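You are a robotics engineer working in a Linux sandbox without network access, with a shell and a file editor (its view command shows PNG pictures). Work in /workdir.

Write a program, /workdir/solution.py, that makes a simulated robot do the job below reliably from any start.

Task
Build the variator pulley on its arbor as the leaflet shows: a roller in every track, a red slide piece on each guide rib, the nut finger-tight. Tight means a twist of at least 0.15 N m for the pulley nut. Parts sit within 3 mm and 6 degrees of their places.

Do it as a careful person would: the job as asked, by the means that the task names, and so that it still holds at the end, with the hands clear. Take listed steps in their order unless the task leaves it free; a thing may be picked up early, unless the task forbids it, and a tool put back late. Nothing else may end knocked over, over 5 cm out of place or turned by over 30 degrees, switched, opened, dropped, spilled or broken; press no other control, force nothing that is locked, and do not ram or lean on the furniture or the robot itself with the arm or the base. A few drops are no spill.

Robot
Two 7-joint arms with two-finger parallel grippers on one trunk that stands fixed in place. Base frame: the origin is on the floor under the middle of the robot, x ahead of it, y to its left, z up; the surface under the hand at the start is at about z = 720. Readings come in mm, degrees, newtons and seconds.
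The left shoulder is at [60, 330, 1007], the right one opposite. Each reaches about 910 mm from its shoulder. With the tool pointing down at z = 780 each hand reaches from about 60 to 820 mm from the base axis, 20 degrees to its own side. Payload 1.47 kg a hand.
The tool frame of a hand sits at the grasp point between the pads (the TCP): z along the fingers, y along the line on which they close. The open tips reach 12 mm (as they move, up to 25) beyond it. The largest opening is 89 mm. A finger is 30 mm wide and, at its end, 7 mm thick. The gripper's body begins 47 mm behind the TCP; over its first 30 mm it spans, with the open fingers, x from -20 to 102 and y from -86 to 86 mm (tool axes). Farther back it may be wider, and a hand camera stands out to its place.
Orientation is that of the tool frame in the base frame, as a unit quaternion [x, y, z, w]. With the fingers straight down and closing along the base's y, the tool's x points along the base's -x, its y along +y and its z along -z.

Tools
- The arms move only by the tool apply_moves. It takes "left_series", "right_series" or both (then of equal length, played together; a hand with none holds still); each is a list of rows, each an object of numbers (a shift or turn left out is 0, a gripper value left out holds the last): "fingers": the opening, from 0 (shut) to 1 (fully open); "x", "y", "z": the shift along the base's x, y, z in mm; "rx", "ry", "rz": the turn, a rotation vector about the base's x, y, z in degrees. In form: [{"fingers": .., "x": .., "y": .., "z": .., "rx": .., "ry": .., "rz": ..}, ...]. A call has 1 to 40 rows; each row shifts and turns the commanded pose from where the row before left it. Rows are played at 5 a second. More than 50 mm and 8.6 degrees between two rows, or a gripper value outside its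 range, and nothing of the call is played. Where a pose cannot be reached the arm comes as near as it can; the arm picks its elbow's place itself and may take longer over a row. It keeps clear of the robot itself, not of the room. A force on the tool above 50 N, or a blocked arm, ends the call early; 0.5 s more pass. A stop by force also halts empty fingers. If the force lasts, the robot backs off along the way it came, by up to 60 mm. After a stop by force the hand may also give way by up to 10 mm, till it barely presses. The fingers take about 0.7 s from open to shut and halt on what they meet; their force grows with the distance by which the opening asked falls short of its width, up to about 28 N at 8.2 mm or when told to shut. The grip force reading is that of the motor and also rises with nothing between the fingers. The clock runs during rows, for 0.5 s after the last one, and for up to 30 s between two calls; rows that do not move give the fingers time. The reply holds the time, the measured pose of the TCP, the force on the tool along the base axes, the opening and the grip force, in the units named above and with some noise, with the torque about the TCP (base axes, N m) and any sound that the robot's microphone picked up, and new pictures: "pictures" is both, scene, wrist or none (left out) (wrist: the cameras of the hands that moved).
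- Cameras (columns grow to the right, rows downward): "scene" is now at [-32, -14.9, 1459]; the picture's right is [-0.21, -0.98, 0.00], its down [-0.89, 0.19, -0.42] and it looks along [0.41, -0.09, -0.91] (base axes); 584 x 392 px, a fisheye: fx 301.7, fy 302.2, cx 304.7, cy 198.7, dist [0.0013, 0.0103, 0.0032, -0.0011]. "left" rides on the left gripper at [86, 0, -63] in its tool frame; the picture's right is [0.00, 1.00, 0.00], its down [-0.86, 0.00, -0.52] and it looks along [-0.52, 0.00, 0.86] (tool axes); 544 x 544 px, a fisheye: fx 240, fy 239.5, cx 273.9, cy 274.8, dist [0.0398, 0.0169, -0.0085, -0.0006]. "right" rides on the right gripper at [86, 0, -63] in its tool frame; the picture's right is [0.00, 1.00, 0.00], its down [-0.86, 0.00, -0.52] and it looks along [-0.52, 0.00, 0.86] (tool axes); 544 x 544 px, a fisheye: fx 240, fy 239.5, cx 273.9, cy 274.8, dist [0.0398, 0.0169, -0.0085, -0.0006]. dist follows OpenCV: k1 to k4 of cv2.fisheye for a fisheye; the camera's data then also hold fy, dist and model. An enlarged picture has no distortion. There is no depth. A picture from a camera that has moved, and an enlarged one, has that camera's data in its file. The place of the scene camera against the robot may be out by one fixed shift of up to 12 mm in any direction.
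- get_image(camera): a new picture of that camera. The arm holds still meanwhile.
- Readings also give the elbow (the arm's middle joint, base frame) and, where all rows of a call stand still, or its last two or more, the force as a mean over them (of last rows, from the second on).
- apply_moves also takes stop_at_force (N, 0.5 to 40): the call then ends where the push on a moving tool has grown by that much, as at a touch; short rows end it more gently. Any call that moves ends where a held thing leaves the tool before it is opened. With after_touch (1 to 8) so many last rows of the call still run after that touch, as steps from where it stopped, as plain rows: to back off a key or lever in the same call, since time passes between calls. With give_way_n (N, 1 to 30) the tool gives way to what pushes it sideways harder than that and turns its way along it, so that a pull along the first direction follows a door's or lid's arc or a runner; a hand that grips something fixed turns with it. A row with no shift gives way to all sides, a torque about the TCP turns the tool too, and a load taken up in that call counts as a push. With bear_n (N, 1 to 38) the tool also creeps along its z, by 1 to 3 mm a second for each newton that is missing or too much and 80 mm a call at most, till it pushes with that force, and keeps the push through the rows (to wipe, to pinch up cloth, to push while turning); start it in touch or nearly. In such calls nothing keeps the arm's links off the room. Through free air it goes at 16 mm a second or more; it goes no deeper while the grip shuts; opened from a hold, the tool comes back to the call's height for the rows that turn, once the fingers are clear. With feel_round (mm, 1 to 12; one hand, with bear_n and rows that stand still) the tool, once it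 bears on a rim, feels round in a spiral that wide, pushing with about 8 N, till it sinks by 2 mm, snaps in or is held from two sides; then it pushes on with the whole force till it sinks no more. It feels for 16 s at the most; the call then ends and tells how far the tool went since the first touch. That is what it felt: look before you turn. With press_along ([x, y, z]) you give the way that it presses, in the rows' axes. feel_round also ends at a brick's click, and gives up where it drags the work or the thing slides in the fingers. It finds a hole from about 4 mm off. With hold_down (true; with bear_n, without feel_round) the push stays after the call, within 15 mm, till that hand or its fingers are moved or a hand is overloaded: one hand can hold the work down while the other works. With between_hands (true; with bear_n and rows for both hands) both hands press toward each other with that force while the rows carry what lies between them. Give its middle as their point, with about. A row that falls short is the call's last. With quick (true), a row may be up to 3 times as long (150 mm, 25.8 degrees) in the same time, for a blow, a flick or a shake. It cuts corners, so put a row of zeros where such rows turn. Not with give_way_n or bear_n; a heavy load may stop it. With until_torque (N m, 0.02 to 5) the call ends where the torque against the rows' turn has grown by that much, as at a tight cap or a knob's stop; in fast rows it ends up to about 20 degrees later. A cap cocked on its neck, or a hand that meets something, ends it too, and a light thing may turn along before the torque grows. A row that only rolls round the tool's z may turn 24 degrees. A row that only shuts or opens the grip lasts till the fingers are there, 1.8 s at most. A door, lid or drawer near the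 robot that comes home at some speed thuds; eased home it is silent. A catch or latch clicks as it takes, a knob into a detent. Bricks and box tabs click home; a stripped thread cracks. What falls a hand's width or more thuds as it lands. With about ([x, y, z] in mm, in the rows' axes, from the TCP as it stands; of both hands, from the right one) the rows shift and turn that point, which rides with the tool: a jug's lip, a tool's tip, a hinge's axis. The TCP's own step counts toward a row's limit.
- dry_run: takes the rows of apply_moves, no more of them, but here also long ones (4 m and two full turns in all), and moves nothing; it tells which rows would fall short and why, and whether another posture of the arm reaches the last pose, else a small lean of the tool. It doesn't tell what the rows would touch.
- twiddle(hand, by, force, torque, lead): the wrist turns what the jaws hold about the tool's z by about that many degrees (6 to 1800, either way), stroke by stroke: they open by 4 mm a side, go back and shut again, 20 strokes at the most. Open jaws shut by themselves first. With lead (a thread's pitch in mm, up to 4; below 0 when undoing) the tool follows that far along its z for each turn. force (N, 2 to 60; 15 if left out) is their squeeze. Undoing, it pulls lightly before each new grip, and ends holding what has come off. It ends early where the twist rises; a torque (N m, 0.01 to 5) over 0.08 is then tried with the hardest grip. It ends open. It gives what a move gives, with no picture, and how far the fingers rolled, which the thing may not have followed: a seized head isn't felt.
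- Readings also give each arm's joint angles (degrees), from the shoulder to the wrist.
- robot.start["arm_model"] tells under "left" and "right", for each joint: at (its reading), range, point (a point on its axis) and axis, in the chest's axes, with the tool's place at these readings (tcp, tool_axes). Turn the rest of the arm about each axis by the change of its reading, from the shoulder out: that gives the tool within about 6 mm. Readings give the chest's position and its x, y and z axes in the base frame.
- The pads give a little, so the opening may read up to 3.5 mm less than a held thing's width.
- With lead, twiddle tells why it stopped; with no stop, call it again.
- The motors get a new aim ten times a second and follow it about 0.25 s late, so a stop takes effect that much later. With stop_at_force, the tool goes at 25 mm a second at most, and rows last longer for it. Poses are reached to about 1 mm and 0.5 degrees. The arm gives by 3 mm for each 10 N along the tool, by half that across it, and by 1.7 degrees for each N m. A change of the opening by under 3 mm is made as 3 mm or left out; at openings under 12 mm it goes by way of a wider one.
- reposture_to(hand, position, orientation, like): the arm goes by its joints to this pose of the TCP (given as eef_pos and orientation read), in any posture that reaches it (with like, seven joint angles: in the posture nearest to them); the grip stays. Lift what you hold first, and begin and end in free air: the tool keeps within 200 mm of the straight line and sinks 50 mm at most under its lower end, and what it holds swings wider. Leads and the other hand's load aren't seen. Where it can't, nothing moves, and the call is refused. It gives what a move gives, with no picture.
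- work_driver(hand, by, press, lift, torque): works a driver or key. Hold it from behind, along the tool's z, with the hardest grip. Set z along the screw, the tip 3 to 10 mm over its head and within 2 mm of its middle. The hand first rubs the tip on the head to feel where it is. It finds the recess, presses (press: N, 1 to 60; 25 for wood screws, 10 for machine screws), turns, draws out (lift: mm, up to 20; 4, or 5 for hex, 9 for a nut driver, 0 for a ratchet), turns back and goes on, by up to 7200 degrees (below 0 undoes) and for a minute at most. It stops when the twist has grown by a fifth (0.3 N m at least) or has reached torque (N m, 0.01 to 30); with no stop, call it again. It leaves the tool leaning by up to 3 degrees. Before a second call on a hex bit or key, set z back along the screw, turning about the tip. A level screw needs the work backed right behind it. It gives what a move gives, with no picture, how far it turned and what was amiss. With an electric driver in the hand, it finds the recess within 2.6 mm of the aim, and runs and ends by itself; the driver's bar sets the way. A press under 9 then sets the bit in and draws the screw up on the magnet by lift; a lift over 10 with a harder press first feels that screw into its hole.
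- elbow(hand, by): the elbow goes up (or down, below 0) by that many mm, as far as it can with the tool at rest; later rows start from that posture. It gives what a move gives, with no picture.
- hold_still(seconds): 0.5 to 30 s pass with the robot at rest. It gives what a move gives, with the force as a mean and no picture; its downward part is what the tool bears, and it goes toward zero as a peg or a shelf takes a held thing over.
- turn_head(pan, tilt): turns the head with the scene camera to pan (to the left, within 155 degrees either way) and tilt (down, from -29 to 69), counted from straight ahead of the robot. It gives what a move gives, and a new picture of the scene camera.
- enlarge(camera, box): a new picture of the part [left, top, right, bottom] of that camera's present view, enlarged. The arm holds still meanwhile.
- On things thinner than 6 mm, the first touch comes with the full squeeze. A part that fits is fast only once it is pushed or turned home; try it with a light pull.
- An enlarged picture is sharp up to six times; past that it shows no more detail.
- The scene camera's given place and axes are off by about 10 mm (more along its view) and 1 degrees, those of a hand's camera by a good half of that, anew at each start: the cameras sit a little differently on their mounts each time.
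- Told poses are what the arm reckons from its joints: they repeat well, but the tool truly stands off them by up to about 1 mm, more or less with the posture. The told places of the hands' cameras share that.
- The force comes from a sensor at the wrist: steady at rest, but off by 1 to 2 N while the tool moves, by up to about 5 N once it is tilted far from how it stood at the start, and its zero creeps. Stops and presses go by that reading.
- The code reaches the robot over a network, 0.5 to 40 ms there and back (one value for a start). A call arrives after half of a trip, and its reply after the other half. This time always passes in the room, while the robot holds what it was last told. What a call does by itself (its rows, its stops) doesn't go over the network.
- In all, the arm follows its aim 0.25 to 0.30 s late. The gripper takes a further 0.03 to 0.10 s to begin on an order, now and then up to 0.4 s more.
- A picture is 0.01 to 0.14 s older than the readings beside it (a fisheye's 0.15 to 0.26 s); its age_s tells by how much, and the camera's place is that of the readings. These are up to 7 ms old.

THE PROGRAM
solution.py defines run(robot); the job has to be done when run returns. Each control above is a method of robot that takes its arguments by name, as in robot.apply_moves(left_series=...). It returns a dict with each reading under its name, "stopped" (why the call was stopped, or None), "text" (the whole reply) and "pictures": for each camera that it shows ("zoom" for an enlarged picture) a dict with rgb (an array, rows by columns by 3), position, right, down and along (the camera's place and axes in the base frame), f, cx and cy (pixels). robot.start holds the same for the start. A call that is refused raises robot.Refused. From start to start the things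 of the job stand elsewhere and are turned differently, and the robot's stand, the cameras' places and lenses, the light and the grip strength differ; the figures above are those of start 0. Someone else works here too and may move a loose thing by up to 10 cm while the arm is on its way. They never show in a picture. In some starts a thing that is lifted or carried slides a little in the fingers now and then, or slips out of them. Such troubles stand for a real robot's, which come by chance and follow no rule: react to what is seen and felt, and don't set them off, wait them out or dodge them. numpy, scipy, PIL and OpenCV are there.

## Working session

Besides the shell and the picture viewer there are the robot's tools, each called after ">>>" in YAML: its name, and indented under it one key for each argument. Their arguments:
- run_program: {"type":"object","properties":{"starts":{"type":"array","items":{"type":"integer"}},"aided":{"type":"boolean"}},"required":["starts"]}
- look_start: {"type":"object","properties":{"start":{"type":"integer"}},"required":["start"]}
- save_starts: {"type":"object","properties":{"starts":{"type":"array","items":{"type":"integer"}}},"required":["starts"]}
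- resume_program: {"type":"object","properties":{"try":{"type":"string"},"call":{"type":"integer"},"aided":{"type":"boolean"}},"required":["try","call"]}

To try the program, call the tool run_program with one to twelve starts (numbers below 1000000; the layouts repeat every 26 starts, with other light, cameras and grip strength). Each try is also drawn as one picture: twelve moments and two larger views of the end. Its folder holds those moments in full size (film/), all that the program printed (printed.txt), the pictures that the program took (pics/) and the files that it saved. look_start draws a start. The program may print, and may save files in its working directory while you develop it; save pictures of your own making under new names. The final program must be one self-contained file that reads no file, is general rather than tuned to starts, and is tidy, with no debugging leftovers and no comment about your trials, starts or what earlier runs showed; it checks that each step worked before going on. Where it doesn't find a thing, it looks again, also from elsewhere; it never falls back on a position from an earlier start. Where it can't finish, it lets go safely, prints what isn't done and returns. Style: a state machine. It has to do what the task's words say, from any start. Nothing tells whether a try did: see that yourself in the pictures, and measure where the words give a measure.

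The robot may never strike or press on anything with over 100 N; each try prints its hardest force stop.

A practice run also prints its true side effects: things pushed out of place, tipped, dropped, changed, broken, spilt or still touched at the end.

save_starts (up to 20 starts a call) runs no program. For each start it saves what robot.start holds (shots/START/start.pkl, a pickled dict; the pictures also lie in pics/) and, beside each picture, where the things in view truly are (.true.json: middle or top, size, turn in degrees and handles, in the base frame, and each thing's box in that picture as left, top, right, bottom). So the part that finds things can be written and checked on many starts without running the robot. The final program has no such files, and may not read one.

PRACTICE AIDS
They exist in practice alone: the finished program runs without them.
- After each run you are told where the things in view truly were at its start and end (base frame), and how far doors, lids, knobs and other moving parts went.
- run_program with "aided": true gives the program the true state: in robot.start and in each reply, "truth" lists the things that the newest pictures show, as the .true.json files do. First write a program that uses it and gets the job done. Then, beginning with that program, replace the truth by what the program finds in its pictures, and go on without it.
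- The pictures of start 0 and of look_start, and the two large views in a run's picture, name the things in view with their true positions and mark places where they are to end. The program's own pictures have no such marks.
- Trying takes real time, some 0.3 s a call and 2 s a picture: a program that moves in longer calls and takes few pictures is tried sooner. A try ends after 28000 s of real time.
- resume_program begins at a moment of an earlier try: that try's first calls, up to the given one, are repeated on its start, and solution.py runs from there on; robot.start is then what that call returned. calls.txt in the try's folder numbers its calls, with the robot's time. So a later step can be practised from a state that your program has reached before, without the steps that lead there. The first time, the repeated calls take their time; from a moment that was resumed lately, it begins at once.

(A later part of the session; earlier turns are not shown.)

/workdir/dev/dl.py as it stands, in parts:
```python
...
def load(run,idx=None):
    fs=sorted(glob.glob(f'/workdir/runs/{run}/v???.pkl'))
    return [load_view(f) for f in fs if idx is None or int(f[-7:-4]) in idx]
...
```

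>>> run_program:
  starts: [400,401,402,403,404,405,406,407,408,409,410,411]
  aided: false

```text
start 400: the program ran to its end; ended at 1124 s after 638 calls; force stops 0; side effects: none; picture: runs/041_start400/film.png
truly, at the start (base frame, mm): pulley arbor middle [676.0, 181.0, 769.0], turned 6.0 degrees; pulley washer middle [705.0, 18.0, 737.0], turned -89.0 degrees; pulley washer middle [706.0, -37.0, 737.0], turned -89.0 degrees; steel sleeve middle [562.0, -98.0, 745.0], turned 67.0 degrees; sliding pulley middle [537.0, 464.0, 745.0], turned 145.0 degrees; roller weight middle [535.0, -4.0, 736.0], turned 6.0 degrees; roller weight middle [573.0, -149.0, 726.0], turned 145.0 degrees; roller weight middle [454.0, -69.0, 726.0], turned -71.0 degrees; roller weight middle [745.0, -17.0, 728.0], turned 113.0 degrees; roller weight middle [653.0, -138.0, 728.0], turned 161.0 degrees; roller weight middle [744.0, -117.0, 728.0], turned -164.0 degrees; slide piece middle [573.0, -60.0, 738.0], turned 33.0 degrees; slide piece middle [598.0, 17.0, 736.0], turned 97.0 degrees; slide piece middle [701.0, -75.0, 736.0], turned 134.0 degrees; ramp plate middle [691.0, 379.0, 741.0], turned -107.0 degrees; pulley nut middle [628.0, -34.0, 734.0], turned -164.0 degrees
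truly, at the end (base frame, mm): pulley arbor middle [676.0, 181.0, 769.0], turned 6.0 degrees; pulley washer middle [676.0, 181.0, 800.0], turned 87.0 degrees; pulley washer middle [676.0, 181.0, 762.0], turned 112.0 degrees; steel sleeve middle [676.0, 181.0, 778.0], turned 75.0 degrees; sliding pulley middle [676.0, 180.0, 778.0], turned 124.0 degrees; roller weight middle [652.0, 178.0, 779.0], turned 94.0 degrees; roller weight middle [686.0, 201.0, 779.0], turned -26.0 degrees; roller weight middle [699.0, 182.0, 779.0], turned 94.0 degrees; roller weight middle [662.0, 200.0, 779.0], turned 34.0 degrees; roller weight middle [665.0, 159.0, 779.0], turned -26.0 degrees; slide piece middle [712.0, 163.0, 789.0], turned -26.0 degrees; slide piece middle [642.0, 158.0, 789.0], turned -146.0 degrees; slide piece middle [672.0, 221.0, 789.0], turned 94.0 degrees; ramp plate middle [676.0, 181.0, 793.0], turned -115.0 degrees; pulley nut middle [676.0, 181.0, 807.0], turned 146.0 degrees; pulley board middle [630.0, 397.0, 728.0], turned -107.0 degrees
pick: the fingers stand 0.0 mm apart instead of 13
The pulley is built and its nut is tight.

start 401: the program ran to its end; ended at 1790 s after 1060 calls; force stops 0; side effects: none; picture: runs/041_start401/film.png
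truly, at the start (base frame, mm): pulley arbor middle [635.0, 166.0, 769.0], turned 68.0 degrees; pulley washer middle [701.0, 13.0, 737.0], turned -91.0 degrees; steel sleeve middle [645.0, -52.0, 743.0], turned -97.0 degrees; sliding pulley middle [596.0, 339.0, 751.0], turned 136.0 degrees; roller weight middle [532.0, 39.0, 736.0], turned -52.0 degrees; roller weight middle [580.0, -117.0, 736.0], turned -132.0 degrees; roller weight middle [697.0, -98.0, 736.0], turned -125.0 degrees; roller weight middle [663.0, 45.0, 736.0], turned -55.0 degrees; roller weight middle [601.0, 13.0, 736.0], turned 144.0 degrees; roller weight middle [450.0, -116.0, 726.0], turned -40.0 degrees; slide piece middle [666.0, 0.0, 736.0], turned 3.0 degrees; slide piece middle [631.0, -84.0, 736.0], turned 122.0 degrees; ramp plate middle [709.0, 426.0, 741.0], turned -64.0 degrees; pulley nut middle [512.0, -114.0, 736.0], turned -73.0 degrees; cover bolt middle [754.0, -399.0, 916.0], turned 84.0 degrees; roller board middle [600.0, -40.0, 730.0], turned -91.0 degrees
truly, at the end (base frame, mm): pulley arbor middle [633.0, 166.0, 769.0], turned 68.0 degrees; pulley washer middle [633.0, 166.0, 800.0], turned -10.0 degrees; steel sleeve middle [632.0, 166.0, 778.0], turned -166.0 degrees; sliding pulley middle [632.0, 166.0, 778.0], turned -53.0 degrees; roller weight middle [642.0, 187.0, 779.0], turned 157.0 degrees; roller weight middle [609.0, 162.0, 779.0], turned -83.0 degrees; roller weight middle [624.0, 144.0, 779.0], turned 157.0 degrees; roller weight middle [647.0, 147.0, 779.0], turned -143.0 degrees; roller weight middle [656.0, 169.0, 779.0], turned 97.0 degrees; roller weight middle [618.0, 184.0, 779.0], turned -143.0 degrees; slide piece middle [665.0, 190.0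, 789.0], turned 38.0 degrees; slide piece middle [637.0, 126.0, 789.0], turned -83.0 degrees; slide piece middle [595.0, 182.0, 789.0], turned 158.0 degrees; ramp plate middle [632.0, 166.0, 793.0], turned -173.0 degrees; pulley nut middle [633.0, 166.0, 807.0], turned -93.0 degrees; cover bolt middle [752.0, -445.0, 915.0], turned 71.0 degrees
plan: no ramp plate is to be found
nudge: there is no way to get at the ramp plate
nudge: there is no way to get at the ramp plate
The pulley is built and its nut is tight.

start 402: the program ran to its end; ended at 1078 s after 640 calls; force stops 0; side effects: none; picture: runs/041_start402/film.png
truly, at the start (base frame, mm): pulley arbor middle [726.0, -63.0, 769.0], turned -10.0 degrees; pulley washer middle [748.0, -216.0, 737.0], turned -95.0 degrees; pulley washer middle [743.0, -271.0, 737.0], turned -95.0 degrees; steel sleeve middle [554.0, -183.0, 745.0], turned 168.0 degrees; sliding pulley middle [625.0, 164.0, 744.0], turned 29.0 degrees; roller weight middle [756.0, -320.0, 736.0], turned 158.0 degrees; roller weight middle [633.0, -305.0, 736.0], turned -35.0 degrees; roller weight middle [689.0, -264.0, 736.0], turned -82.0 degrees; roller weight middle [679.0, -165.0, 728.0], turned 6.0 degrees; roller weight middle [552.0, -216.0, 736.0], turned -95.0 degrees; roller weight middle [571.0, -327.0, 736.0], turned 37.0 degrees; slide piece middle [505.0, -269.0, 726.0], turned -61.0 degrees; slide piece middle [638.0, -209.0, 736.0], turned 133.0 degrees; slide piece middle [604.0, -345.0, 736.0], turned 17.0 degrees; ramp plate middle [805.0, 150.0, 741.0], turned -94.0 degrees; pulley nut middle [523.0, -349.0, 731.0], turned 69.0 degrees
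truly, at the end (base frame, mm): pulley arbor middle [679.0, -75.0, 769.0], turned -16.0 degrees; pulley washer middle [679.0, -75.0, 762.0], turned -125.0 degrees; pulley washer middle [679.0, -76.0, 800.0], turned -178.0 degrees; steel sleeve middle [679.0, -75.0, 778.0], turned 150.0 degrees; sliding pulley middle [679.0, -75.0, 778.0], turned 103.0 degrees; roller weight middle [701.0, -82.0, 779.0], turned -107.0 degrees; roller weight middle [656.0, -69.0, 779.0], turned -107.0 degrees; roller weight middle [696.0, -59.0, 779.0], turned -47.0 degrees; roller weight middle [662.0, -91.0, 779.0], turned 133.0 degrees; roller weight middle [673.0, -52.0, 779.0], turned -167.0 degrees; roller weight middle [684.0, -98.0, 779.0], turned -167.0 degrees; slide piece middle [707.0, -105.0, 789.0], turned -47.0 degrees; slide piece middle [640.0, -84.0, 789.0], turned -167.0 degrees; slide piece middle [690.0, -37.0, 789.0], turned 74.0 degrees; ramp plate middle [680.0, -75.0, 793.0], turned -137.0 degrees; pulley nut middle [679.0, -75.0, 807.0], turned -118.0 degrees
pick: stopped in row 2 (left hand): the held thing left the tool; the commanded pose is now the measured one
The pulley is built and its nut is tight.

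start 403: the program ran to its end; ended at 1162 s after 669 calls; force stops 0; side effects: none; picture: runs/041_start403/film.png
truly, at the start (base frame, mm): pulley arbor middle [682.0, 347.0, 769.0], turned 88.0 degrees; pulley washer middle [757.0, 184.0, 737.0], turned -79.0 degrees; pulley washer middle [767.0, 130.0, 737.0], turned -79.0 degrees; steel sleeve middle [727.0, 88.0, 743.0], turned -163.0 degrees; sliding pulley middle [461.0, 448.0, 739.0], turned 79.0 degrees; roller weight middle [591.0, 48.0, 738.0], turned 174.0 degrees; roller weight middle [697.0, 135.0, 736.0], turned 64.0 degrees; roller weight middle [718.0, 16.0, 728.0], turned 104.0 degrees; roller weight middle [492.0, 51.0, 728.0], turned 94.0 degrees; roller weight middle [537.0, 203.0, 728.0], turned -175.0 degrees; roller weight middle [520.0, 117.0, 726.0], turned 11.0 degrees; slide piece middle [609.0, 226.0, 726.0], turned 175.0 degrees; slide piece middle [698.0, 43.0, 736.0], turned 5.0 degrees; slide piece middle [644.0, 141.0, 736.0], turned -81.0 degrees; ramp plate middle [656.0, 527.0, 741.0], turned -79.0 degrees; pulley nut middle [777.0, 73.0, 734.0], turned 44.0 degrees
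truly, at the end (base frame, mm): pulley arbor middle [682.0, 347.0, 769.0], turned 88.0 degrees; pulley washer middle [682.0, 346.0, 800.0], turned 109.0 degrees; pulley washer middle [682.0, 346.0, 762.0], turned 55.0 degrees; steel sleeve middle [682.0, 347.0, 778.0], turned -40.0 degrees; sliding pulley middle [682.0, 347.0, 778.0], turned 87.0 degrees; roller weight middle [661.0, 337.0, 779.0], turned 117.0 degrees; roller weight middle [662.0, 360.0, 779.0], turned -123.0 degrees; roller weight middle [703.0, 358.0, 779.0], turned 118.0 degrees; roller weight middle [681.0, 324.0, 779.0], turned -3.0 degrees; roller weight middle [683.0, 371.0, 779.0], turned -3.0 degrees; slide piece middle [704.0, 381.0, 789.0], turned 57.0 degrees; slide piece middle [700.0, 311.0, 789.0], turned -64.0 degrees; slide piece middle [641.0, 349.0, 789.0], turned 177.0 degrees; ramp plate middle [682.0, 347.0, 793.0], turned -153.0 degrees; pulley nut middle [682.0, 347.0, 807.0], turned 110.0 degrees; pulley board middle [593.0, 515.0, 728.0], turned -79.0 degrees
pick: the fingers stand 0.0 mm apart instead of 13
The pulley is built and its nut is tight.

start 404: the program ran to its end; ended at 1255 s after 726 calls; force stops 0; side effects: none; picture: runs/041_start404/film.png
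truly, at the start (base frame, mm): pulley arbor middle [720.0, -56.0, 769.0], turned -71.0 degrees; pulley washer middle [752.0, -269.0, 737.0], turned -96.0 degrees; steel sleeve middle [736.0, -386.0, 730.0], turned 174.0 degrees; sliding pulley middle [632.0, 253.0, 744.0], turned 171.0 degrees; roller weight middle [701.0, -377.0, 728.0], turned 91.0 degrees; roller weight middle [508.0, -274.0, 726.0], turned -38.0 degrees; roller weight middle [779.0, -379.0, 728.0], turned 150.0 degrees; roller weight middle [596.0, -208.0, 737.0], turned 172.0 degrees; roller weight middle [737.0, -329.0, 736.0], turned 143.0 degrees; roller weight middle [511.0, -344.0, 728.0], turned 124.0 degrees; slide piece middle [541.0, -160.0, 736.0], turned -159.0 degrees; slide piece middle [590.0, -260.0, 738.0], turned -151.0 degrees; slide piece middle [772.0, -313.0, 736.0], turned 171.0 degrees; ramp plate middle [757.0, 131.0, 741.0], turned -103.0 degrees; pulley nut middle [611.0, -307.0, 737.0], turned 154.0 degrees; pulley board middle [695.0, 146.0, 728.0], turned -103.0 degrees
truly, at the end (base frame, mm): pulley arbor middle [673.0, -65.0, 769.0], turned -67.0 degrees; pulley washer middle [674.0, -65.0, 800.0], turned 161.0 degrees; pulley washer middle [673.0, -65.0, 762.0], turned 142.0 degrees; steel sleeve middle [674.0, -64.0, 778.0], turned 72.0 degrees; sliding pulley middle [673.0, -64.0, 778.0], turned 55.0 degrees; roller weight middle [664.0, -43.0, 779.0], turned 25.0 degrees; roller weight middle [697.0, -67.0, 779.0], turned -95.0 degrees; roller weight middle [686.0, -45.0, 779.0], turned 145.0 degrees; roller weight middle [660.0, -84.0, 779.0], turned -35.0 degrees; roller weight middle [650.0, -62.0, 779.0], turned 85.0 degrees; roller weight middle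 [683.0, -86.0, 779.0], turned 25.0 degrees; slide piece middle [670.0, -105.0, 789.0], turned -96.0 degrees; slide piece middle [640.0, -42.0, 789.0], turned 145.0 degrees; slide piece middle [710.0, -47.0, 789.0], turned 25.0 degrees; ramp plate middle [674.0, -64.0, 793.0], turned 174.0 degrees; pulley nut middle [673.0, -65.0, 807.0], turned 72.0 degrees
draw_arbor: the fingers stand 0.0 mm apart instead of 11.8
The pulley is built and its nut is tight.

start 405: the program ran to its end; ended at 1187 s after 679 calls; force stops 0; side effects: none; picture: runs/041_start405/film.png
truly, at the start (base frame, mm): pulley arbor middle [620.0, 230.0, 769.0], turned -78.0 degrees; pulley washer middle [690.0, 68.0, 737.0], turned -88.0 degrees; pulley washer middle [691.0, 13.0, 737.0], turned -88.0 degrees; steel sleeve middle [443.0, 10.0, 730.0], turned -85.0 degrees; sliding pulley middle [465.0, 427.0, 748.0], turned -23.0 degrees; roller weight middle [643.0, -10.0, 736.0], turned -23.0 degrees; roller weight middle [683.0, -60.0, 736.0], turned -93.0 degrees; roller weight middle [542.0, 25.0, 737.0], turned 20.0 degrees; roller weight middle [573.0, -47.0, 736.0], turned -50.0 degrees; roller weight middle [465.0, -98.0, 728.0], turned -136.0 degrees; roller weight middle [511.0, 27.0, 737.0], turned 25.0 degrees; slide piece middle [573.0, 32.0, 736.0], turned 45.0 degrees; slide piece middle [700.0, 122.0, 725.0], turned -114.0 degrees; slide piece middle [449.0, 85.0, 725.0], turned -79.0 degrees; ramp plate middle [621.0, 412.0, 741.0], turned -92.0 degrees; pulley nut middle [555.0, 111.0, 726.0], turned -53.0 degrees
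truly, at the end (base frame, mm): pulley arbor middle [619.0, 230.0, 769.0], turned -78.0 degrees; pulley washer middle [619.0, 230.0, 800.0], turned 177.0 degrees; pulley washer middle [619.0, 230.0, 762.0], turned -179.0 degrees; steel sleeve middle [619.0, 230.0, 778.0], turned -49.0 degrees; sliding pulley middle [619.0, 230.0, 778.0], turned 42.0 degrees; roller weight middle [624.0, 207.0, 779.0], turned 12.0 degrees; roller weight middle [596.0, 237.0, 779.0], turned -108.0 degrees; roller weight middle [614.0, 253.0, 779.0], turned 12.0 degrees; roller weight middle [601.0, 215.0, 779.0], turned -48.0 degrees; roller weight middle [641.0, 223.0, 779.0], turned -108.0 degrees; roller weight middle [636.0, 246.0, 779.0], turned 132.0 degrees; slide piece middle [658.0, 239.0, 789.0], turned 12.0 degrees; slide piece middle [591.0, 260.0, 789.0], turned 132.0 degrees; slide piece middle [607.0, 192.0, 789.0], turned -108.0 degrees; ramp plate middle [619.0, 230.0, 793.0], turned 162.0 degrees; pulley nut middle [619.0, 230.0, 807.0], turned -61.0 degrees
pick: the fingers stand 0.0 mm apart instead of 13
check: the slide piece is 3.2 mm and 13 degrees off its place
The pulley is built and its nut is tight.

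start 406: the program ran to its end; ended at 978 s after 587 calls; force stops 0; side effects: none; picture: runs/041_start406/film.png
truly, at the start (base frame, mm): pulley arbor middle [585.0, 55.0, 769.0], turned -19.0 degrees; pulley washer middle [712.0, -92.0, 737.0], turned -87.0 degrees; pulley washer middle [714.0, -147.0, 737.0], turned -87.0 degrees; steel sleeve middle [633.0, -202.0, 743.0], turned -116.0 degrees; sliding pulley middle [450.0, 267.0, 739.0], turned -95.0 degrees; roller weight middle [491.0, -157.0, 736.0], turned 96.0 degrees; roller weight middle [616.0, -119.0, 736.0], turned 8.0 degrees; roller weight middle [612.0, -157.0, 736.0], turned 88.0 degrees; roller weight middle [687.0, 13.0, 728.0], turned -166.0 degrees; roller weight middle [492.0, -187.0, 736.0], turned 34.0 degrees; slide piece middle [521.0, -244.0, 736.0], turned -3.0 degrees; slide piece middle [540.0, -73.0, 736.0], turned 52.0 degrees; slide piece middle [594.0, -74.0, 736.0], turned -161.0 degrees; ramp plate middle [658.0, 280.0, 741.0], turned -82.0 degrees; pulley nut middle [704.0, -219.0, 734.0], turned -136.0 degrees; pulley board middle [595.0, 271.0, 728.0], turned -82.0 degrees
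truly, at the end (base frame, mm): pulley arbor middle [585.0, 55.0, 769.0], turned -19.0 degrees; pulley washer middle [586.0, 54.0, 801.0], turned 117.0 degrees; steel sleeve middle [585.0, 55.0, 778.0], turned -1.0 degrees; sliding pulley middle [585.0, 55.0, 778.0], turned -143.0 degrees; roller weight middle [607.0, 46.0, 779.0], turned 67.0 degrees; roller weight middle [563.0, 64.0, 779.0], turned 67.0 degrees; roller weight middle [582.0, 78.0, 779.0], turned 7.0 degrees; roller weight middle [588.0, 32.0, 779.0], turned 7.0 degrees; roller weight middle [604.0, 70.0, 779.0], turned 127.0 degrees; slide piece middle [546.0, 50.0, 789.0], turned -173.0 degrees; slide piece middle [610.0, 23.0, 789.0], turned -52.0 degrees; slide piece middle [601.0, 92.0, 789.0], turned 68.0 degrees; ramp plate middle [586.0, 55.0, 793.0], turned -23.0 degrees; pulley nut middle [585.0, 55.0, 808.0], turned 137.0 degrees; plaster flake middle [333.0, 600.0, 721.0], turned -37.0 degrees; pulley board middle [595.0, 271.0, 728.0], turned -82.0 degrees
The pulley is built and its nut is tight.

start 407: the program ran to its end; ended at 934 s after 528 calls; force stops 0; side effects: none; picture: runs/041_start407/film.png
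truly, at the start (base frame, mm): pulley arbor middle [625.0, 70.0, 769.0], turned -97.0 degrees; pulley washer middle [720.0, -82.0, 737.0], turned -93.0 degrees; pulley washer middle [718.0, -137.0, 737.0], turned -93.0 degrees; steel sleeve middle [735.0, -210.0, 743.0], turned 155.0 degrees; sliding pulley middle [512.0, 336.0, 741.0], turned 96.0 degrees; roller weight middle [617.0, -236.0, 728.0], turned -25.0 degrees; roller weight middle [698.0, -181.0, 736.0], turned -72.0 degrees; roller weight middle [607.0, -16.0, 728.0], turned 173.0 degrees; roller weight middle [506.0, -76.0, 736.0], turned -120.0 degrees; roller weight middle [518.0, -215.0, 736.0], turned -44.0 degrees; roller weight middle [655.0, -130.0, 736.0], turned 159.0 degrees; slide piece middle [668.0, -63.0, 736.0], turned 63.0 degrees; slide piece middle [494.0, -143.0, 736.0], turned -166.0 degrees; slide piece middle [529.0, -156.0, 738.0], turned 25.0 degrees; ramp plate middle [704.0, 258.0, 741.0], turned -93.0 degrees; pulley nut middle [728.0, -39.0, 731.0], turned 63.0 degrees
truly, at the end (base frame, mm): pulley arbor middle [625.0, 70.0, 769.0], turned -97.0 degrees; pulley washer middle [625.0, 70.0, 762.0], turned -151.0 degrees; pulley washer middle [625.0, 70.0, 800.0], turned -151.0 degrees; sliding pulley middle [625.0, 69.0, 778.0], turned 143.0 degrees; roller weight middle [644.0, 55.0, 779.0], turned 53.0 degrees; roller weight middle [647.0, 79.0, 779.0], turned 113.0 degrees; roller weight middle [603.0, 60.0, 779.0], turned -67.0 degrees; roller weight middle [622.0, 46.0, 779.0], turned -7.0 degrees; roller weight middle [628.0, 93.0, 779.0], turned -7.0 degrees; slide piece middle [665.0, 64.0, 789.0], turned -7.0 degrees; slide piece middle [601.0, 37.0, 789.0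], turned -126.0 degrees; slide piece middle [609.0, 106.0, 789.0], turned 114.0 degrees; ramp plate middle [625.0, 70.0, 793.0], turned 143.0 degrees; pulley nut middle [625.0, 70.0, 807.0], turned -79.0 degrees; plaster flake middle [407.0, 642.0, 721.0], turned -43.0 degrees; cover bolt middle [763.0, -495.0, 916.0], turned 82.0 degrees
The pulley is built and its nut is tight.

start 408: the program ran to its end; ended at 1109 s after 655 calls; force stops 0; side effects: none; picture: runs/041_start408/film.png
truly, at the start (base frame, mm): pulley arbor middle [758.0, -6.0, 769.0], turned -68.0 degrees; pulley washer middle [771.0, -215.0, 737.0], turned -92.0 degrees; steel sleeve middle [770.0, -273.0, 743.0], turned -25.0 degrees; sliding pulley middle [567.0, 270.0, 740.0], turned 23.0 degrees; roller weight middle [600.0, -290.0, 736.0], turned 100.0 degrees; roller weight middle [544.0, -306.0, 728.0], turned 122.0 degrees; roller weight middle [629.0, -316.0, 726.0], turned -61.0 degrees; roller weight middle [581.0, -126.0, 737.0], turned -117.0 degrees; roller weight middle [476.0, -221.0, 728.0], turned -88.0 degrees; roller weight middle [676.0, -139.0, 736.0], turned 101.0 degrees; slide piece middle [716.0, -204.0, 736.0], turned -26.0 degrees; slide piece middle [757.0, -318.0, 726.0], turned 176.0 degrees; slide piece middle [641.0, -134.0, 738.0], turned -27.0 degrees; ramp plate middle [775.0, 224.0, 741.0], turned -80.0 degrees; pulley nut middle [578.0, -162.0, 737.0], turned -95.0 degrees; pulley board middle [712.0, 213.0, 728.0], turned -80.0 degrees
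truly, at the end (base frame, mm): pulley arbor middle [656.0, -17.0, 769.0], turned -75.0 degrees; pulley washer middle [656.0, -17.0, 800.0], turned -30.0 degrees; steel sleeve middle [656.0, -16.0, 778.0], turned -162.0 degrees; sliding pulley middle [656.0, -16.0, 778.0], turned 45.0 degrees; roller weight middle [650.0, 7.0, 779.0], turned 15.0 degrees; roller weight middle [662.0, -39.0, 779.0], turned -165.0 degrees; roller weight middle [634.0, -10.0, 779.0], turned 75.0 degrees; roller weight middle [673.0, 1.0, 779.0], turned -45.0 degrees; roller weight middle [679.0, -22.0, 779.0], turned 74.0 degrees; roller weight middle [640.0, -33.0, 779.0], turned 135.0 degrees; slide piece middle [646.0, -55.0, 789.0], turned -106.0 degrees; slide piece middle [628.0, 12.0, 789.0], turned 136.0 degrees; slide piece middle [695.0, -6.0, 789.0], turned 15.0 degrees; ramp plate middle [656.0, -16.0, 793.0], turned 164.0 degrees; pulley nut middle [656.0, -17.0, 807.0], turned -173.0 degrees; plaster flake middle [459.0, 563.0, 721.0], turned -42.0 degrees
The pulley is built and its nut is tight.

start 409: the program ran to its end; ended at 1233 s after 688 calls; force stops 0; side effects: none; picture: runs/041_start409/film.png
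truly, at the start (base frame, mm): pulley arbor middle [633.0, 128.0, 769.0], turned 172.0 degrees; pulley washer middle [735.0, -20.0, 737.0], turned -88.0 degrees; pulley washer middle [737.0, -75.0, 737.0], turned -88.0 degrees; steel sleeve middle [634.0, -65.0, 743.0], turned 6.0 degrees; sliding pulley middle [537.0, 402.0, 740.0], turned -108.0 degrees; roller weight middle [691.0, -74.0, 736.0], turned -71.0 degrees; roller weight middle [499.0, -59.0, 726.0], turned 110.0 degrees; roller weight middle [596.0, -195.0, 728.0], turned -143.0 degrees; roller weight middle [552.0, -113.0, 738.0], turned -58.0 degrees; roller weight middle [590.0, -117.0, 738.0], turned 120.0 degrees; roller weight middle [525.0, -186.0, 728.0], turned -172.0 degrees; slide piece middle [737.0, -118.0, 736.0], turned -102.0 degrees; slide piece middle [723.0, 26.0, 728.0], turned 118.0 degrees; slide piece middle [632.0, -157.0, 736.0], turned -39.0 degrees; ramp plate middle [727.0, 331.0, 741.0], turned -100.0 degrees; pulley nut middle [514.0, -93.0, 734.0], turned -174.0 degrees
truly, at the end (base frame, mm): pulley arbor middle [633.0, 128.0, 769.0], turned 172.0 degrees; pulley washer middle [633.0, 127.0, 800.0], turned -75.0 degrees; pulley washer middle [632.0, 127.0, 762.0], turned -89.0 degrees; steel sleeve middle [633.0, 128.0, 778.0], turned 6.0 degrees; sliding pulley middle [633.0, 128.0, 778.0], turned -70.0 degrees; roller weight middle [625.0, 150.0, 779.0], turned 22.0 degrees; roller weight middle [641.0, 106.0, 779.0], turned -160.0 degrees; roller weight middle [610.0, 131.0, 779.0], turned -100.0 degrees; roller weight middle [656.0, 124.0, 779.0], turned -100.0 degrees; roller weight middle [648.0, 146.0, 779.0], turned -40.0 degrees; roller weight middle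 [618.0, 110.0, 779.0], turned -40.0 degrees; slide piece middle [626.0, 88.0, 789.0], turned -99.0 degrees; slide piece middle [671.0, 141.0, 789.0], turned 20.0 degrees; slide piece middle [602.0, 153.0, 789.0], turned 140.0 degrees; ramp plate middle [633.0, 128.0, 793.0], turned 50.0 degrees; pulley nut middle [633.0, 128.0, 807.0], turned -49.0 degrees
aim: the left arm could not change its posture: stopped (left hand): the held thing left the tool; the commanded pose is now the measured one
The pulley is built and its nut is tight.

start 410: the program ran to its end; ended at 1163 s after 694 calls; force stops 0; side effects: none; picture: runs/041_start410/film.png
truly, at the start (base frame, mm): pulley arbor middle [682.0, 16.0, 769.0], turned -70.0 degrees; pulley washer middle [713.0, -140.0, 737.0], turned -96.0 degrees; pulley washer middle [707.0, -195.0, 737.0], turned -96.0 degrees; steel sleeve middle [663.0, -185.0, 743.0], turned -10.0 degrees; sliding pulley middle [585.0, 264.0, 741.0], turned -11.0 degrees; roller weight middle [467.0, -103.0, 728.0], turned 108.0 degrees; roller weight middle [658.0, -238.0, 736.0], turned 159.0 degrees; roller weight middle [567.0, -284.0, 728.0], turned 125.0 degrees; roller weight middle [528.0, -102.0, 738.0], turned 29.0 degrees; roller weight middle [586.0, -166.0, 736.0], turned -123.0 degrees; roller weight middle [692.0, -261.0, 736.0], turned 143.0 degrees; slide piece middle [636.0, -111.0, 736.0], turned -19.0 degrees; slide piece middle [649.0, -292.0, 728.0], turned 119.0 degrees; slide piece middle [559.0, -205.0, 738.0], turned 89.0 degrees; ramp plate middle [783.0, 248.0, 741.0], turned -93.0 degrees; pulley nut middle [733.0, -264.0, 731.0], turned -27.0 degrees
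truly, at the end (base frame, mm): pulley arbor middle [643.0, 8.0, 769.0], turned -68.0 degrees; pulley washer middle [643.0, 8.0, 800.0], turned 98.0 degrees; steel sleeve middle [643.0, 8.0, 778.0], turned -76.0 degrees; sliding pulley middle [643.0, 8.0, 778.0], turned -69.0 degrees; roller weight middle [666.0, 3.0, 779.0], turned -99.0 degrees; roller weight middle [635.0, 30.0, 779.0], turned 21.0 degrees; roller weight middle [628.0, -11.0, 779.0], turned 141.0 degrees; roller weight middle [658.0, 26.0, 779.0], turned -39.0 degrees; roller weight middle [651.0, -14.0, 779.0], turned 21.0 degrees; roller weight middle [620.0, 11.0, 779.0], turned 81.0 degrees; slide piece middle [681.0, 22.0, 789.0], turned 20.0 degrees; slide piece middle [613.0, 33.0, 789.0], turned 140.0 degrees; slide piece middle [636.0, -32.0, 789.0], turned -100.0 degrees; ramp plate middle [643.0, 8.0, 793.0], turned -71.0 degrees; pulley nut middle [643.0, 8.0, 807.0], turned 72.0 degrees; plaster flake middle [444.0, 602.0, 721.0], turned -46.0 degrees
The pulley is built and its nut is tight.

start 411: the program ran to its end; ended at 1202 s after 669 calls; force stops 0; side effects: none; picture: runs/041_start411/film.png
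truly, at the start (base frame, mm): pulley arbor middle [708.0, 111.0, 769.0], turned -25.0 degrees; pulley washer middle [767.0, -52.0, 737.0], turned -98.0 degrees; pulley washer middle [759.0, -107.0, 737.0], turned -98.0 degrees; steel sleeve middle [594.0, -78.0, 743.0], turned 22.0 degrees; sliding pulley middle [662.0, 402.0, 739.0], turned 124.0 degrees; roller weight middle [632.0, -88.0, 736.0], turned -170.0 degrees; roller weight middle [547.0, -67.0, 736.0], turned 63.0 degrees; roller weight middle [758.0, -181.0, 736.0], turned -143.0 degrees; roller weight middle [635.0, -204.0, 728.0], turned -14.0 degrees; roller weight middle [614.0, 2.0, 736.0], turned 46.0 degrees; roller weight middle [582.0, -188.0, 728.0], turned -144.0 degrees; slide piece middle [712.0, -91.0, 736.0], turned 99.0 degrees; slide piece middle [538.0, -144.0, 736.0], turned -122.0 degrees; slide piece middle [595.0, -116.0, 738.0], turned 82.0 degrees; ramp plate middle [853.0, 306.0, 741.0], turned -100.0 degrees; pulley nut middle [673.0, -77.0, 734.0], turned -23.0 degrees
truly, at the end (base frame, mm): pulley arbor middle [695.0, 118.0, 769.0], turned -25.0 degrees; pulley washer middle [695.0, 118.0, 762.0], turned -104.0 degrees; pulley washer middle [695.0, 118.0, 800.0], turned -129.0 degrees; steel sleeve middle [696.0, 118.0, 778.0], turned 169.0 degrees; sliding pulley middle [696.0, 118.0, 778.0], turned 95.0 degrees; roller weight middle [675.0, 128.0, 779.0], turned -115.0 degrees; roller weight middle [694.0, 141.0, 779.0], turned -175.0 degrees; roller weight middle [717.0, 108.0, 779.0], turned -115.0 degrees; roller weight middle [715.0, 131.0, 779.0], turned 125.0 degrees; roller weight middle [698.0, 95.0, 779.0], turned -175.0 degrees; roller weight middle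 [677.0, 105.0, 779.0], turned -55.0 degrees; slide piece middle [656.0, 114.0, 789.0], turned -175.0 degrees; slide piece middle [720.0, 85.0, 789.0], turned -55.0 degrees; slide piece middle [712.0, 155.0, 789.0], turned 65.0 degrees; ramp plate middle [696.0, 118.0, 793.0], turned -144.0 degrees; pulley nut middle [695.0, 118.0, 807.0], turned -65.0 degrees
pick: a finger met something on the way down
The pulley is built and its nut is tight.
```

```bash
cd /workdir; ls runs/041_start400 runs/041_start400/film; ls runs/041_start400/pics | wc -l; ls runs/041_start400/pics | tail -30; tail -5 runs/041_start400/calls.txt | cut -c1-300; grep -n twiddle runs/041_start40*/calls.txt | cut -c1-260 | head -20
```

```text
runs/041_start400:
calls.txt
film
film.png
pics
printed.txt
solution.py

runs/041_start400/film:
00_0s.png
01_38s.png
02_71s.png
03_119s.png
04_191s.png
05_267s.png
06_334s.png
07_458s.png
08_662s.png
09_865s.png
10_983s.png
11_1124s.png
266
601_zoom.json
601_zoom.png
611_zoom.json
611_zoom.png
612_zoom.json
612_zoom.png
622_zoom.json
622_zoom.png
625_zoom.json
625_zoom.png
628_zoom.json
628_zoom.png
631_zoom.json
631_zoom.png
641_zoom.json
641_zoom.png
642_zoom.json
642_zoom.png
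653_zoom.json
653_zoom.png
656_zoom.json
656_zoom.png
659_zoom.json
659_zoom.png
662_zoom.json
662_zoom.png
685_zoom.json
685_zoom.png
688_zoom.json
688_zoom.png
634 1116.3 s reposture_to
635 1117.3 s hold_still
636 1117.3 s enlarge
637 1118.9 s apply_moves
638 1124.0 s reposture_to
runs/041_start400/calls.txt:618:618 983.3 s twiddle
runs/041_start400/calls.txt:620:620 1020.7 s twiddle
runs/041_start400/calls.txt:622:622 1058.5 s twiddle
runs/041_start400/calls.txt:624:624 1096.2 s twiddle
runs/041_start400/calls.txt:626:626 1108.3 s twiddle
runs/041_start401/calls.txt:1040:1040 1648.4 s twiddle
runs/041_start401/calls.txt:1042:1042 1686.1 s twiddle
runs/041_start401/calls.txt:1044:1044 1724.8 s twiddle
runs/041_start401/calls.txt:1046:1046 1763.5 s twiddle
runs/041_start401/calls.txt:1048:1048 1775.7 s twiddle
runs/041_start402/calls.txt:620:620 935.3 s twiddle
runs/041_start402/calls.txt:622:622 973.3 s twiddle
runs/041_start402/calls.txt:624:624 1011.7 s twiddle
runs/041_start402/calls.txt:626:626 1050.0 s twiddle
runs/041_start402/calls.txt:628:628 1062.0 s twiddle
runs/041_start403/calls.txt:648:648 1019.2 s twiddle
runs/041_start403/calls.txt:650:650 1058.4 s twiddle
runs/041_start403/calls.txt:652:652 1096.9 s twiddle
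runs/041_start403/calls.txt:654:654 1135.5 s twiddle
runs/041_start403/calls.txt:656:656 1147.5 s twiddle
```

View /workdir/runs/041_start406/film.png

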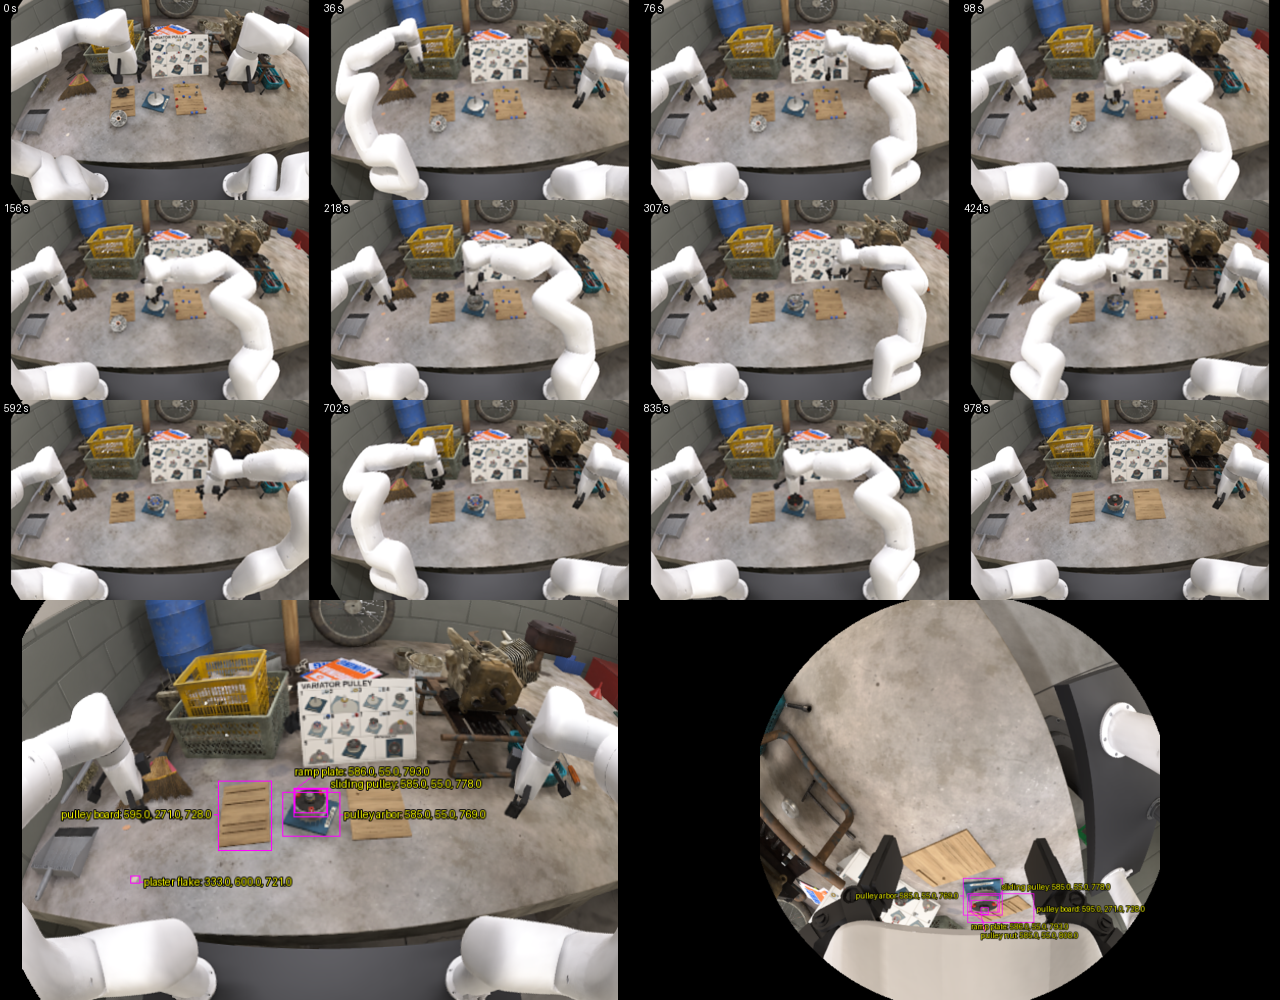

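```bash
cd /workdir && cat runs/041_start400/pics/688_zoom.json; echo; python3 - <<'E'
import glob, json, cv2, numpy as np, re
ends={400:(676,181),401:(633,166),402:(679,-75),403:(682,347),404:(673,-65),405:(619,230),406:(585,55),407:(625,70),408:(656,-17),409:(633,128),410:(643,8),411:(695,118)}
A=[];B=[]
for s in ends:
    fs=sorted(glob.glob(f'runs/041_start{s}/pics/*_zoom.png'),key=lambda f:int(re.findall(r'(\d+)_zoom',f)[0]))
    best=None
    for f in fs:
        im=cv2.imread(f).astype(int)
        b,g,r=im[...,0],im[...,1],im[...,2]
        blue=((b>1.4*r)&(b>1.25*g)&(b>70)).astype(np.uint8); red=((r>1.7*g)&(r>1.7*b)&(r>60)).astype(np.uint8)
        def n(m):
            m=cv2.morphologyEx(m,cv2.MORPH_OPEN,np.ones((3,3),np.uint8))
            k,l,st,c=cv2.connectedComponentsWithStats(m); return int((st[1:,4]>150).sum())
        j=json.load(open(f[:-3]+'json'))
        j=j.get('camera',j) if isinstance(j.get('camera',None),dict) else j
        try:
            d=np.array([*ends[s],785.])-np.array(j['position']); a=np.degrees(np.arccos(d@np.array(j['along'])/np.linalg.norm(d)))
        except Exception as e:
            a=0
        if a<15 and n(blue)>=5 and n(red)>=3 and blue.sum()>4000: best=f if best is None or True else best; 
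        else: continue
    for lst,f in ((A,best),(B,fs[-1])):
        im=cv2.imread(f) if f else np.zeros((330,330,3),np.uint8)
        im=cv2.resize(im,(330,330),interpolation=cv2.INTER_AREA); cv2.putText(im,f"{s} {f.split('/')[-1] if f else ''}",(4,16),0,.5,(0,255,255),1); lst.append(im)
for lst,nm in((A,'open'),(B,'end')):
    cv2.imwrite(f'/tmp/m_{nm}.png',np.vstack([np.hstack(lst[i:i+4]) for i in (0,4,8)]))
E
```

```text
{"position": [549.3, 167.4, 958.2], "right": [-0.8308, 0.5323, -0.1624], "down": [0.3674, 0.744, 0.5581], "along": [0.4179, 0.4041, -0.8137], "f": 638.8, "cx": 543.5, "cy": 446.3, "age_s": 0.16}<stdin>:17: RuntimeWarning: invalid value encountered in arccos
```

View /tmp/m_open.png

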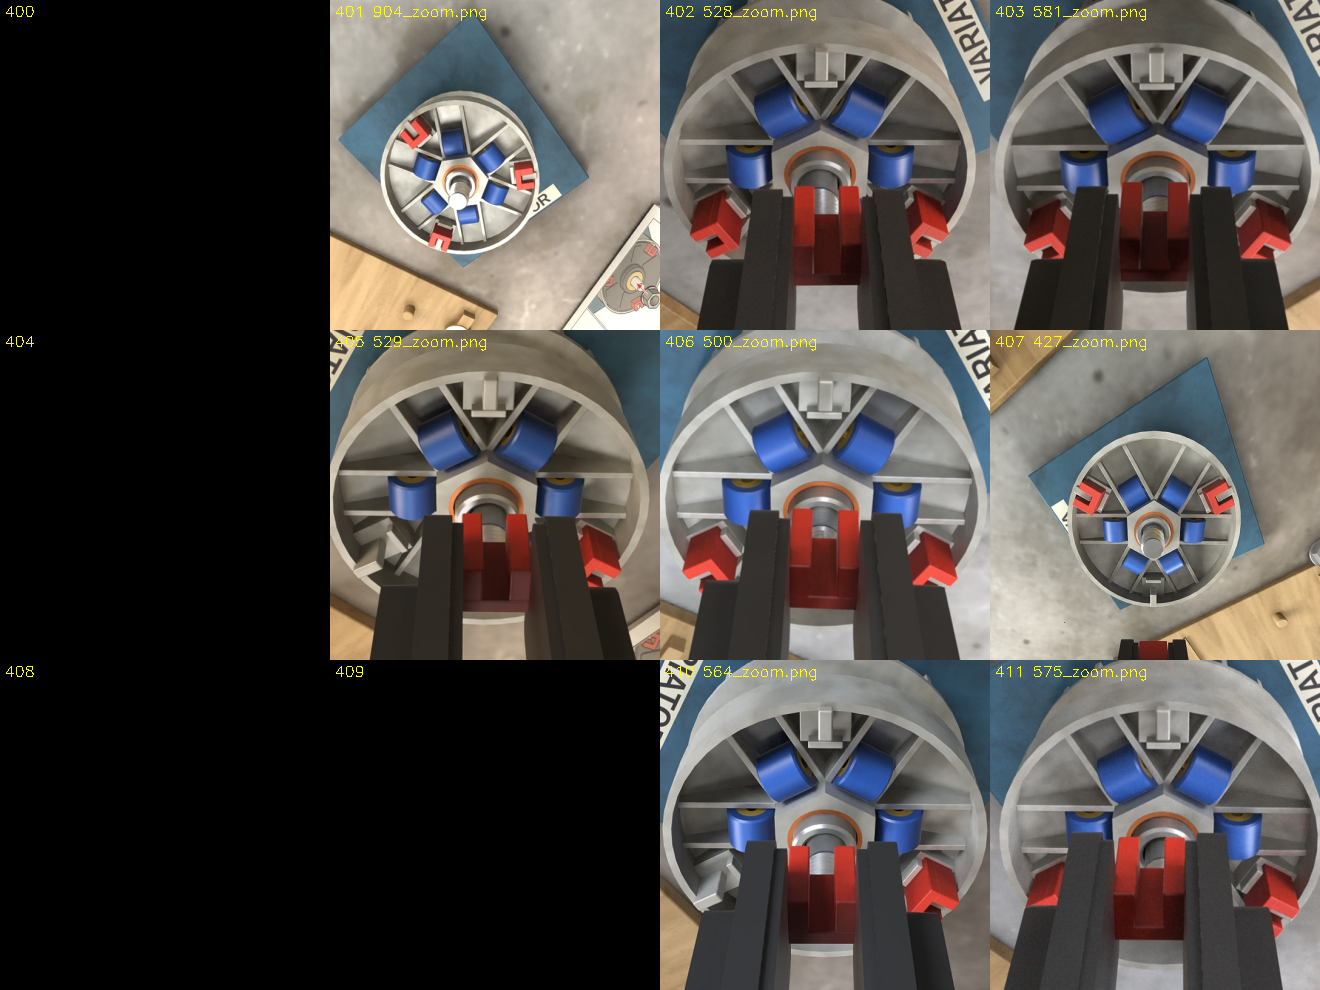

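View /tmp/m_end.png

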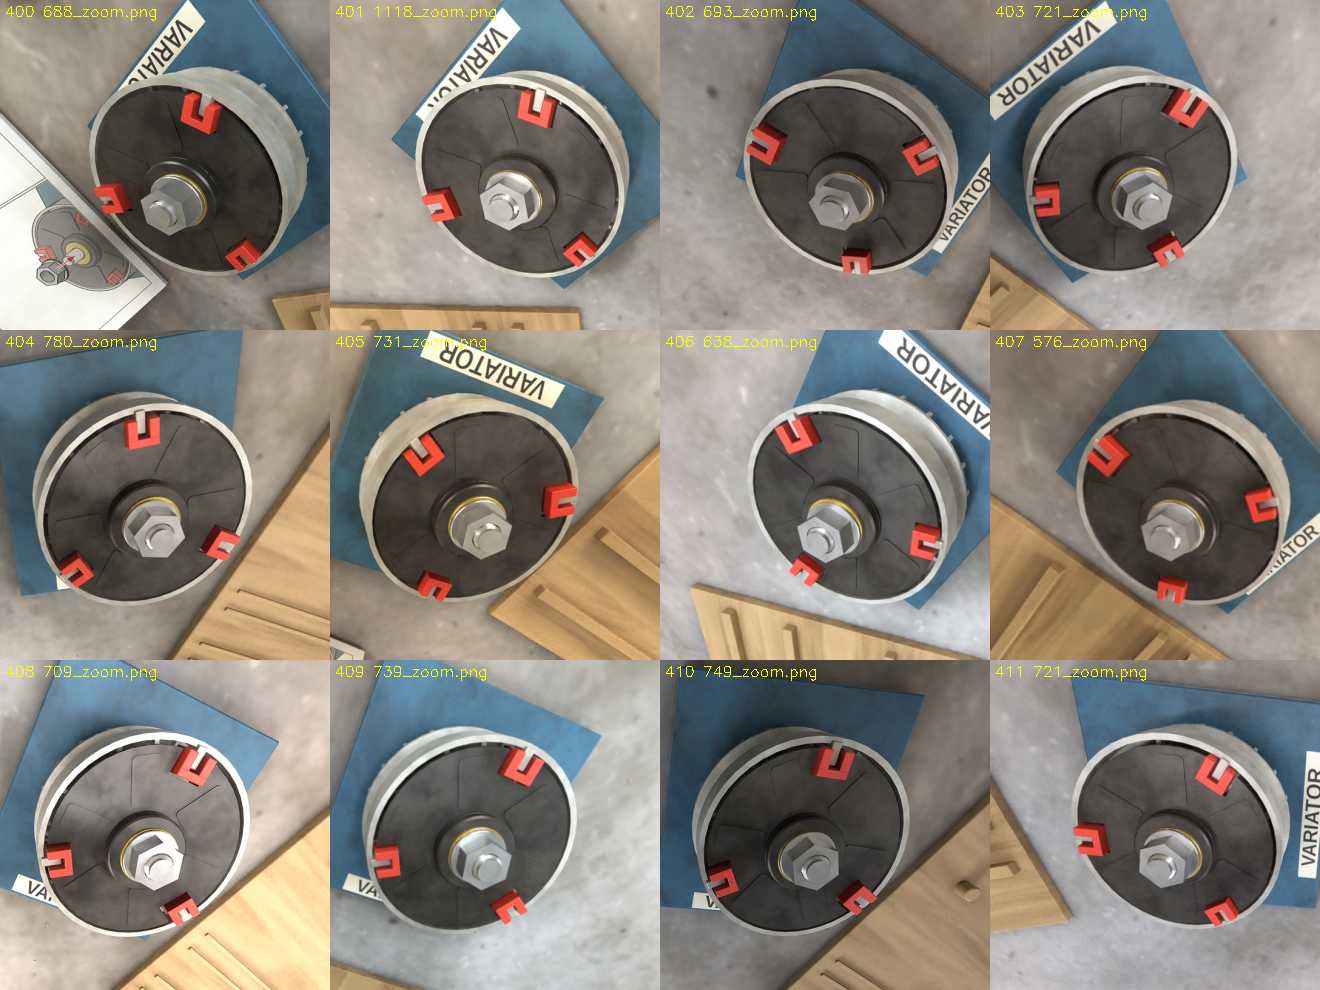

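```bash
cd /workdir && python3 - <<'E'
import glob, json, cv2, numpy as np, re
ends={400:(676,181),403:(682,347),406:(585,55)}
rows=[]
for s in ends:
    fs=sorted(glob.glob(f'runs/041_start{s}/pics/*_zoom.png'),key=lambda f:int(re.findall(r'(\d+)_zoom',f)[0]))
    c=[]
    for f in fs:
        j=json.load(open(f[:-3]+'json'))
        d=np.array([*ends[s],780.])-np.array(j['position'])
        z=d@j['along']
        if z<=0: continue
        u=j['cx']+j['f']*(d@j['right'])/z; v=j['cy']+j['f']*(d@j['down'])/z; R=j['f']*62/z
        im=cv2.imread(f); h,w=im.shape[:2]
        if not(R*.7<u<w-R*.7 and R*.7<v<h-R*.7): continue
        crop=cv2.getRectSubPix(im,(int(2.3*R),int(2.3*R)),(u,v)); crop=cv2.resize(crop,(330,330))
        b,g,r=[crop[...,i].astype(int) for i in range(3)]
        if ((b>1.4*r)&(b>1.25*g))[100:230,100:230].sum()>1200:
            cv2.putText(crop,f"{s} {f.split('/')[-1]}",(4,16),0,.5,(0,255,255),1); c.append(crop)
    rows.append(np.hstack(c[-3:]))
cv2.imwrite('/tmp/m_open2.png',np.vstack(rows))
E
grep -nE "twiddle|TIGHT|rose to" solution.py; grep -nE "#" solution.py | grep -iE "start [0-9]|run [0-9]|trial|tried|earlier|debug|todo" ; cmp solution.py runs/041_start400/solution.py && echo same; python3 -m pyflakes solution.py 2>&1 | head
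```

```text
902:TIGHT = 0.25
1104:    def twiddle(self, by):
1105:        """Turns the nut along its thread. Returns how far that went down, and whether the twist rose to the one asked."""
1106:        reply = self.read(self.robot.twiddle(hand=self.name, by=by, torque=TIGHT, lead=math.copysign(PITCH, by)))
1663:    TIGHTEN = auto()
1823:                self.stage = State.TIGHTEN if seat.kind is NUT else State.CHECK
1844:            sunk, tight = arm.twiddle(by)
1860:                self.stage, self.jammed = State.TIGHTEN, True
same
python3.13: No module named pyflakes
```

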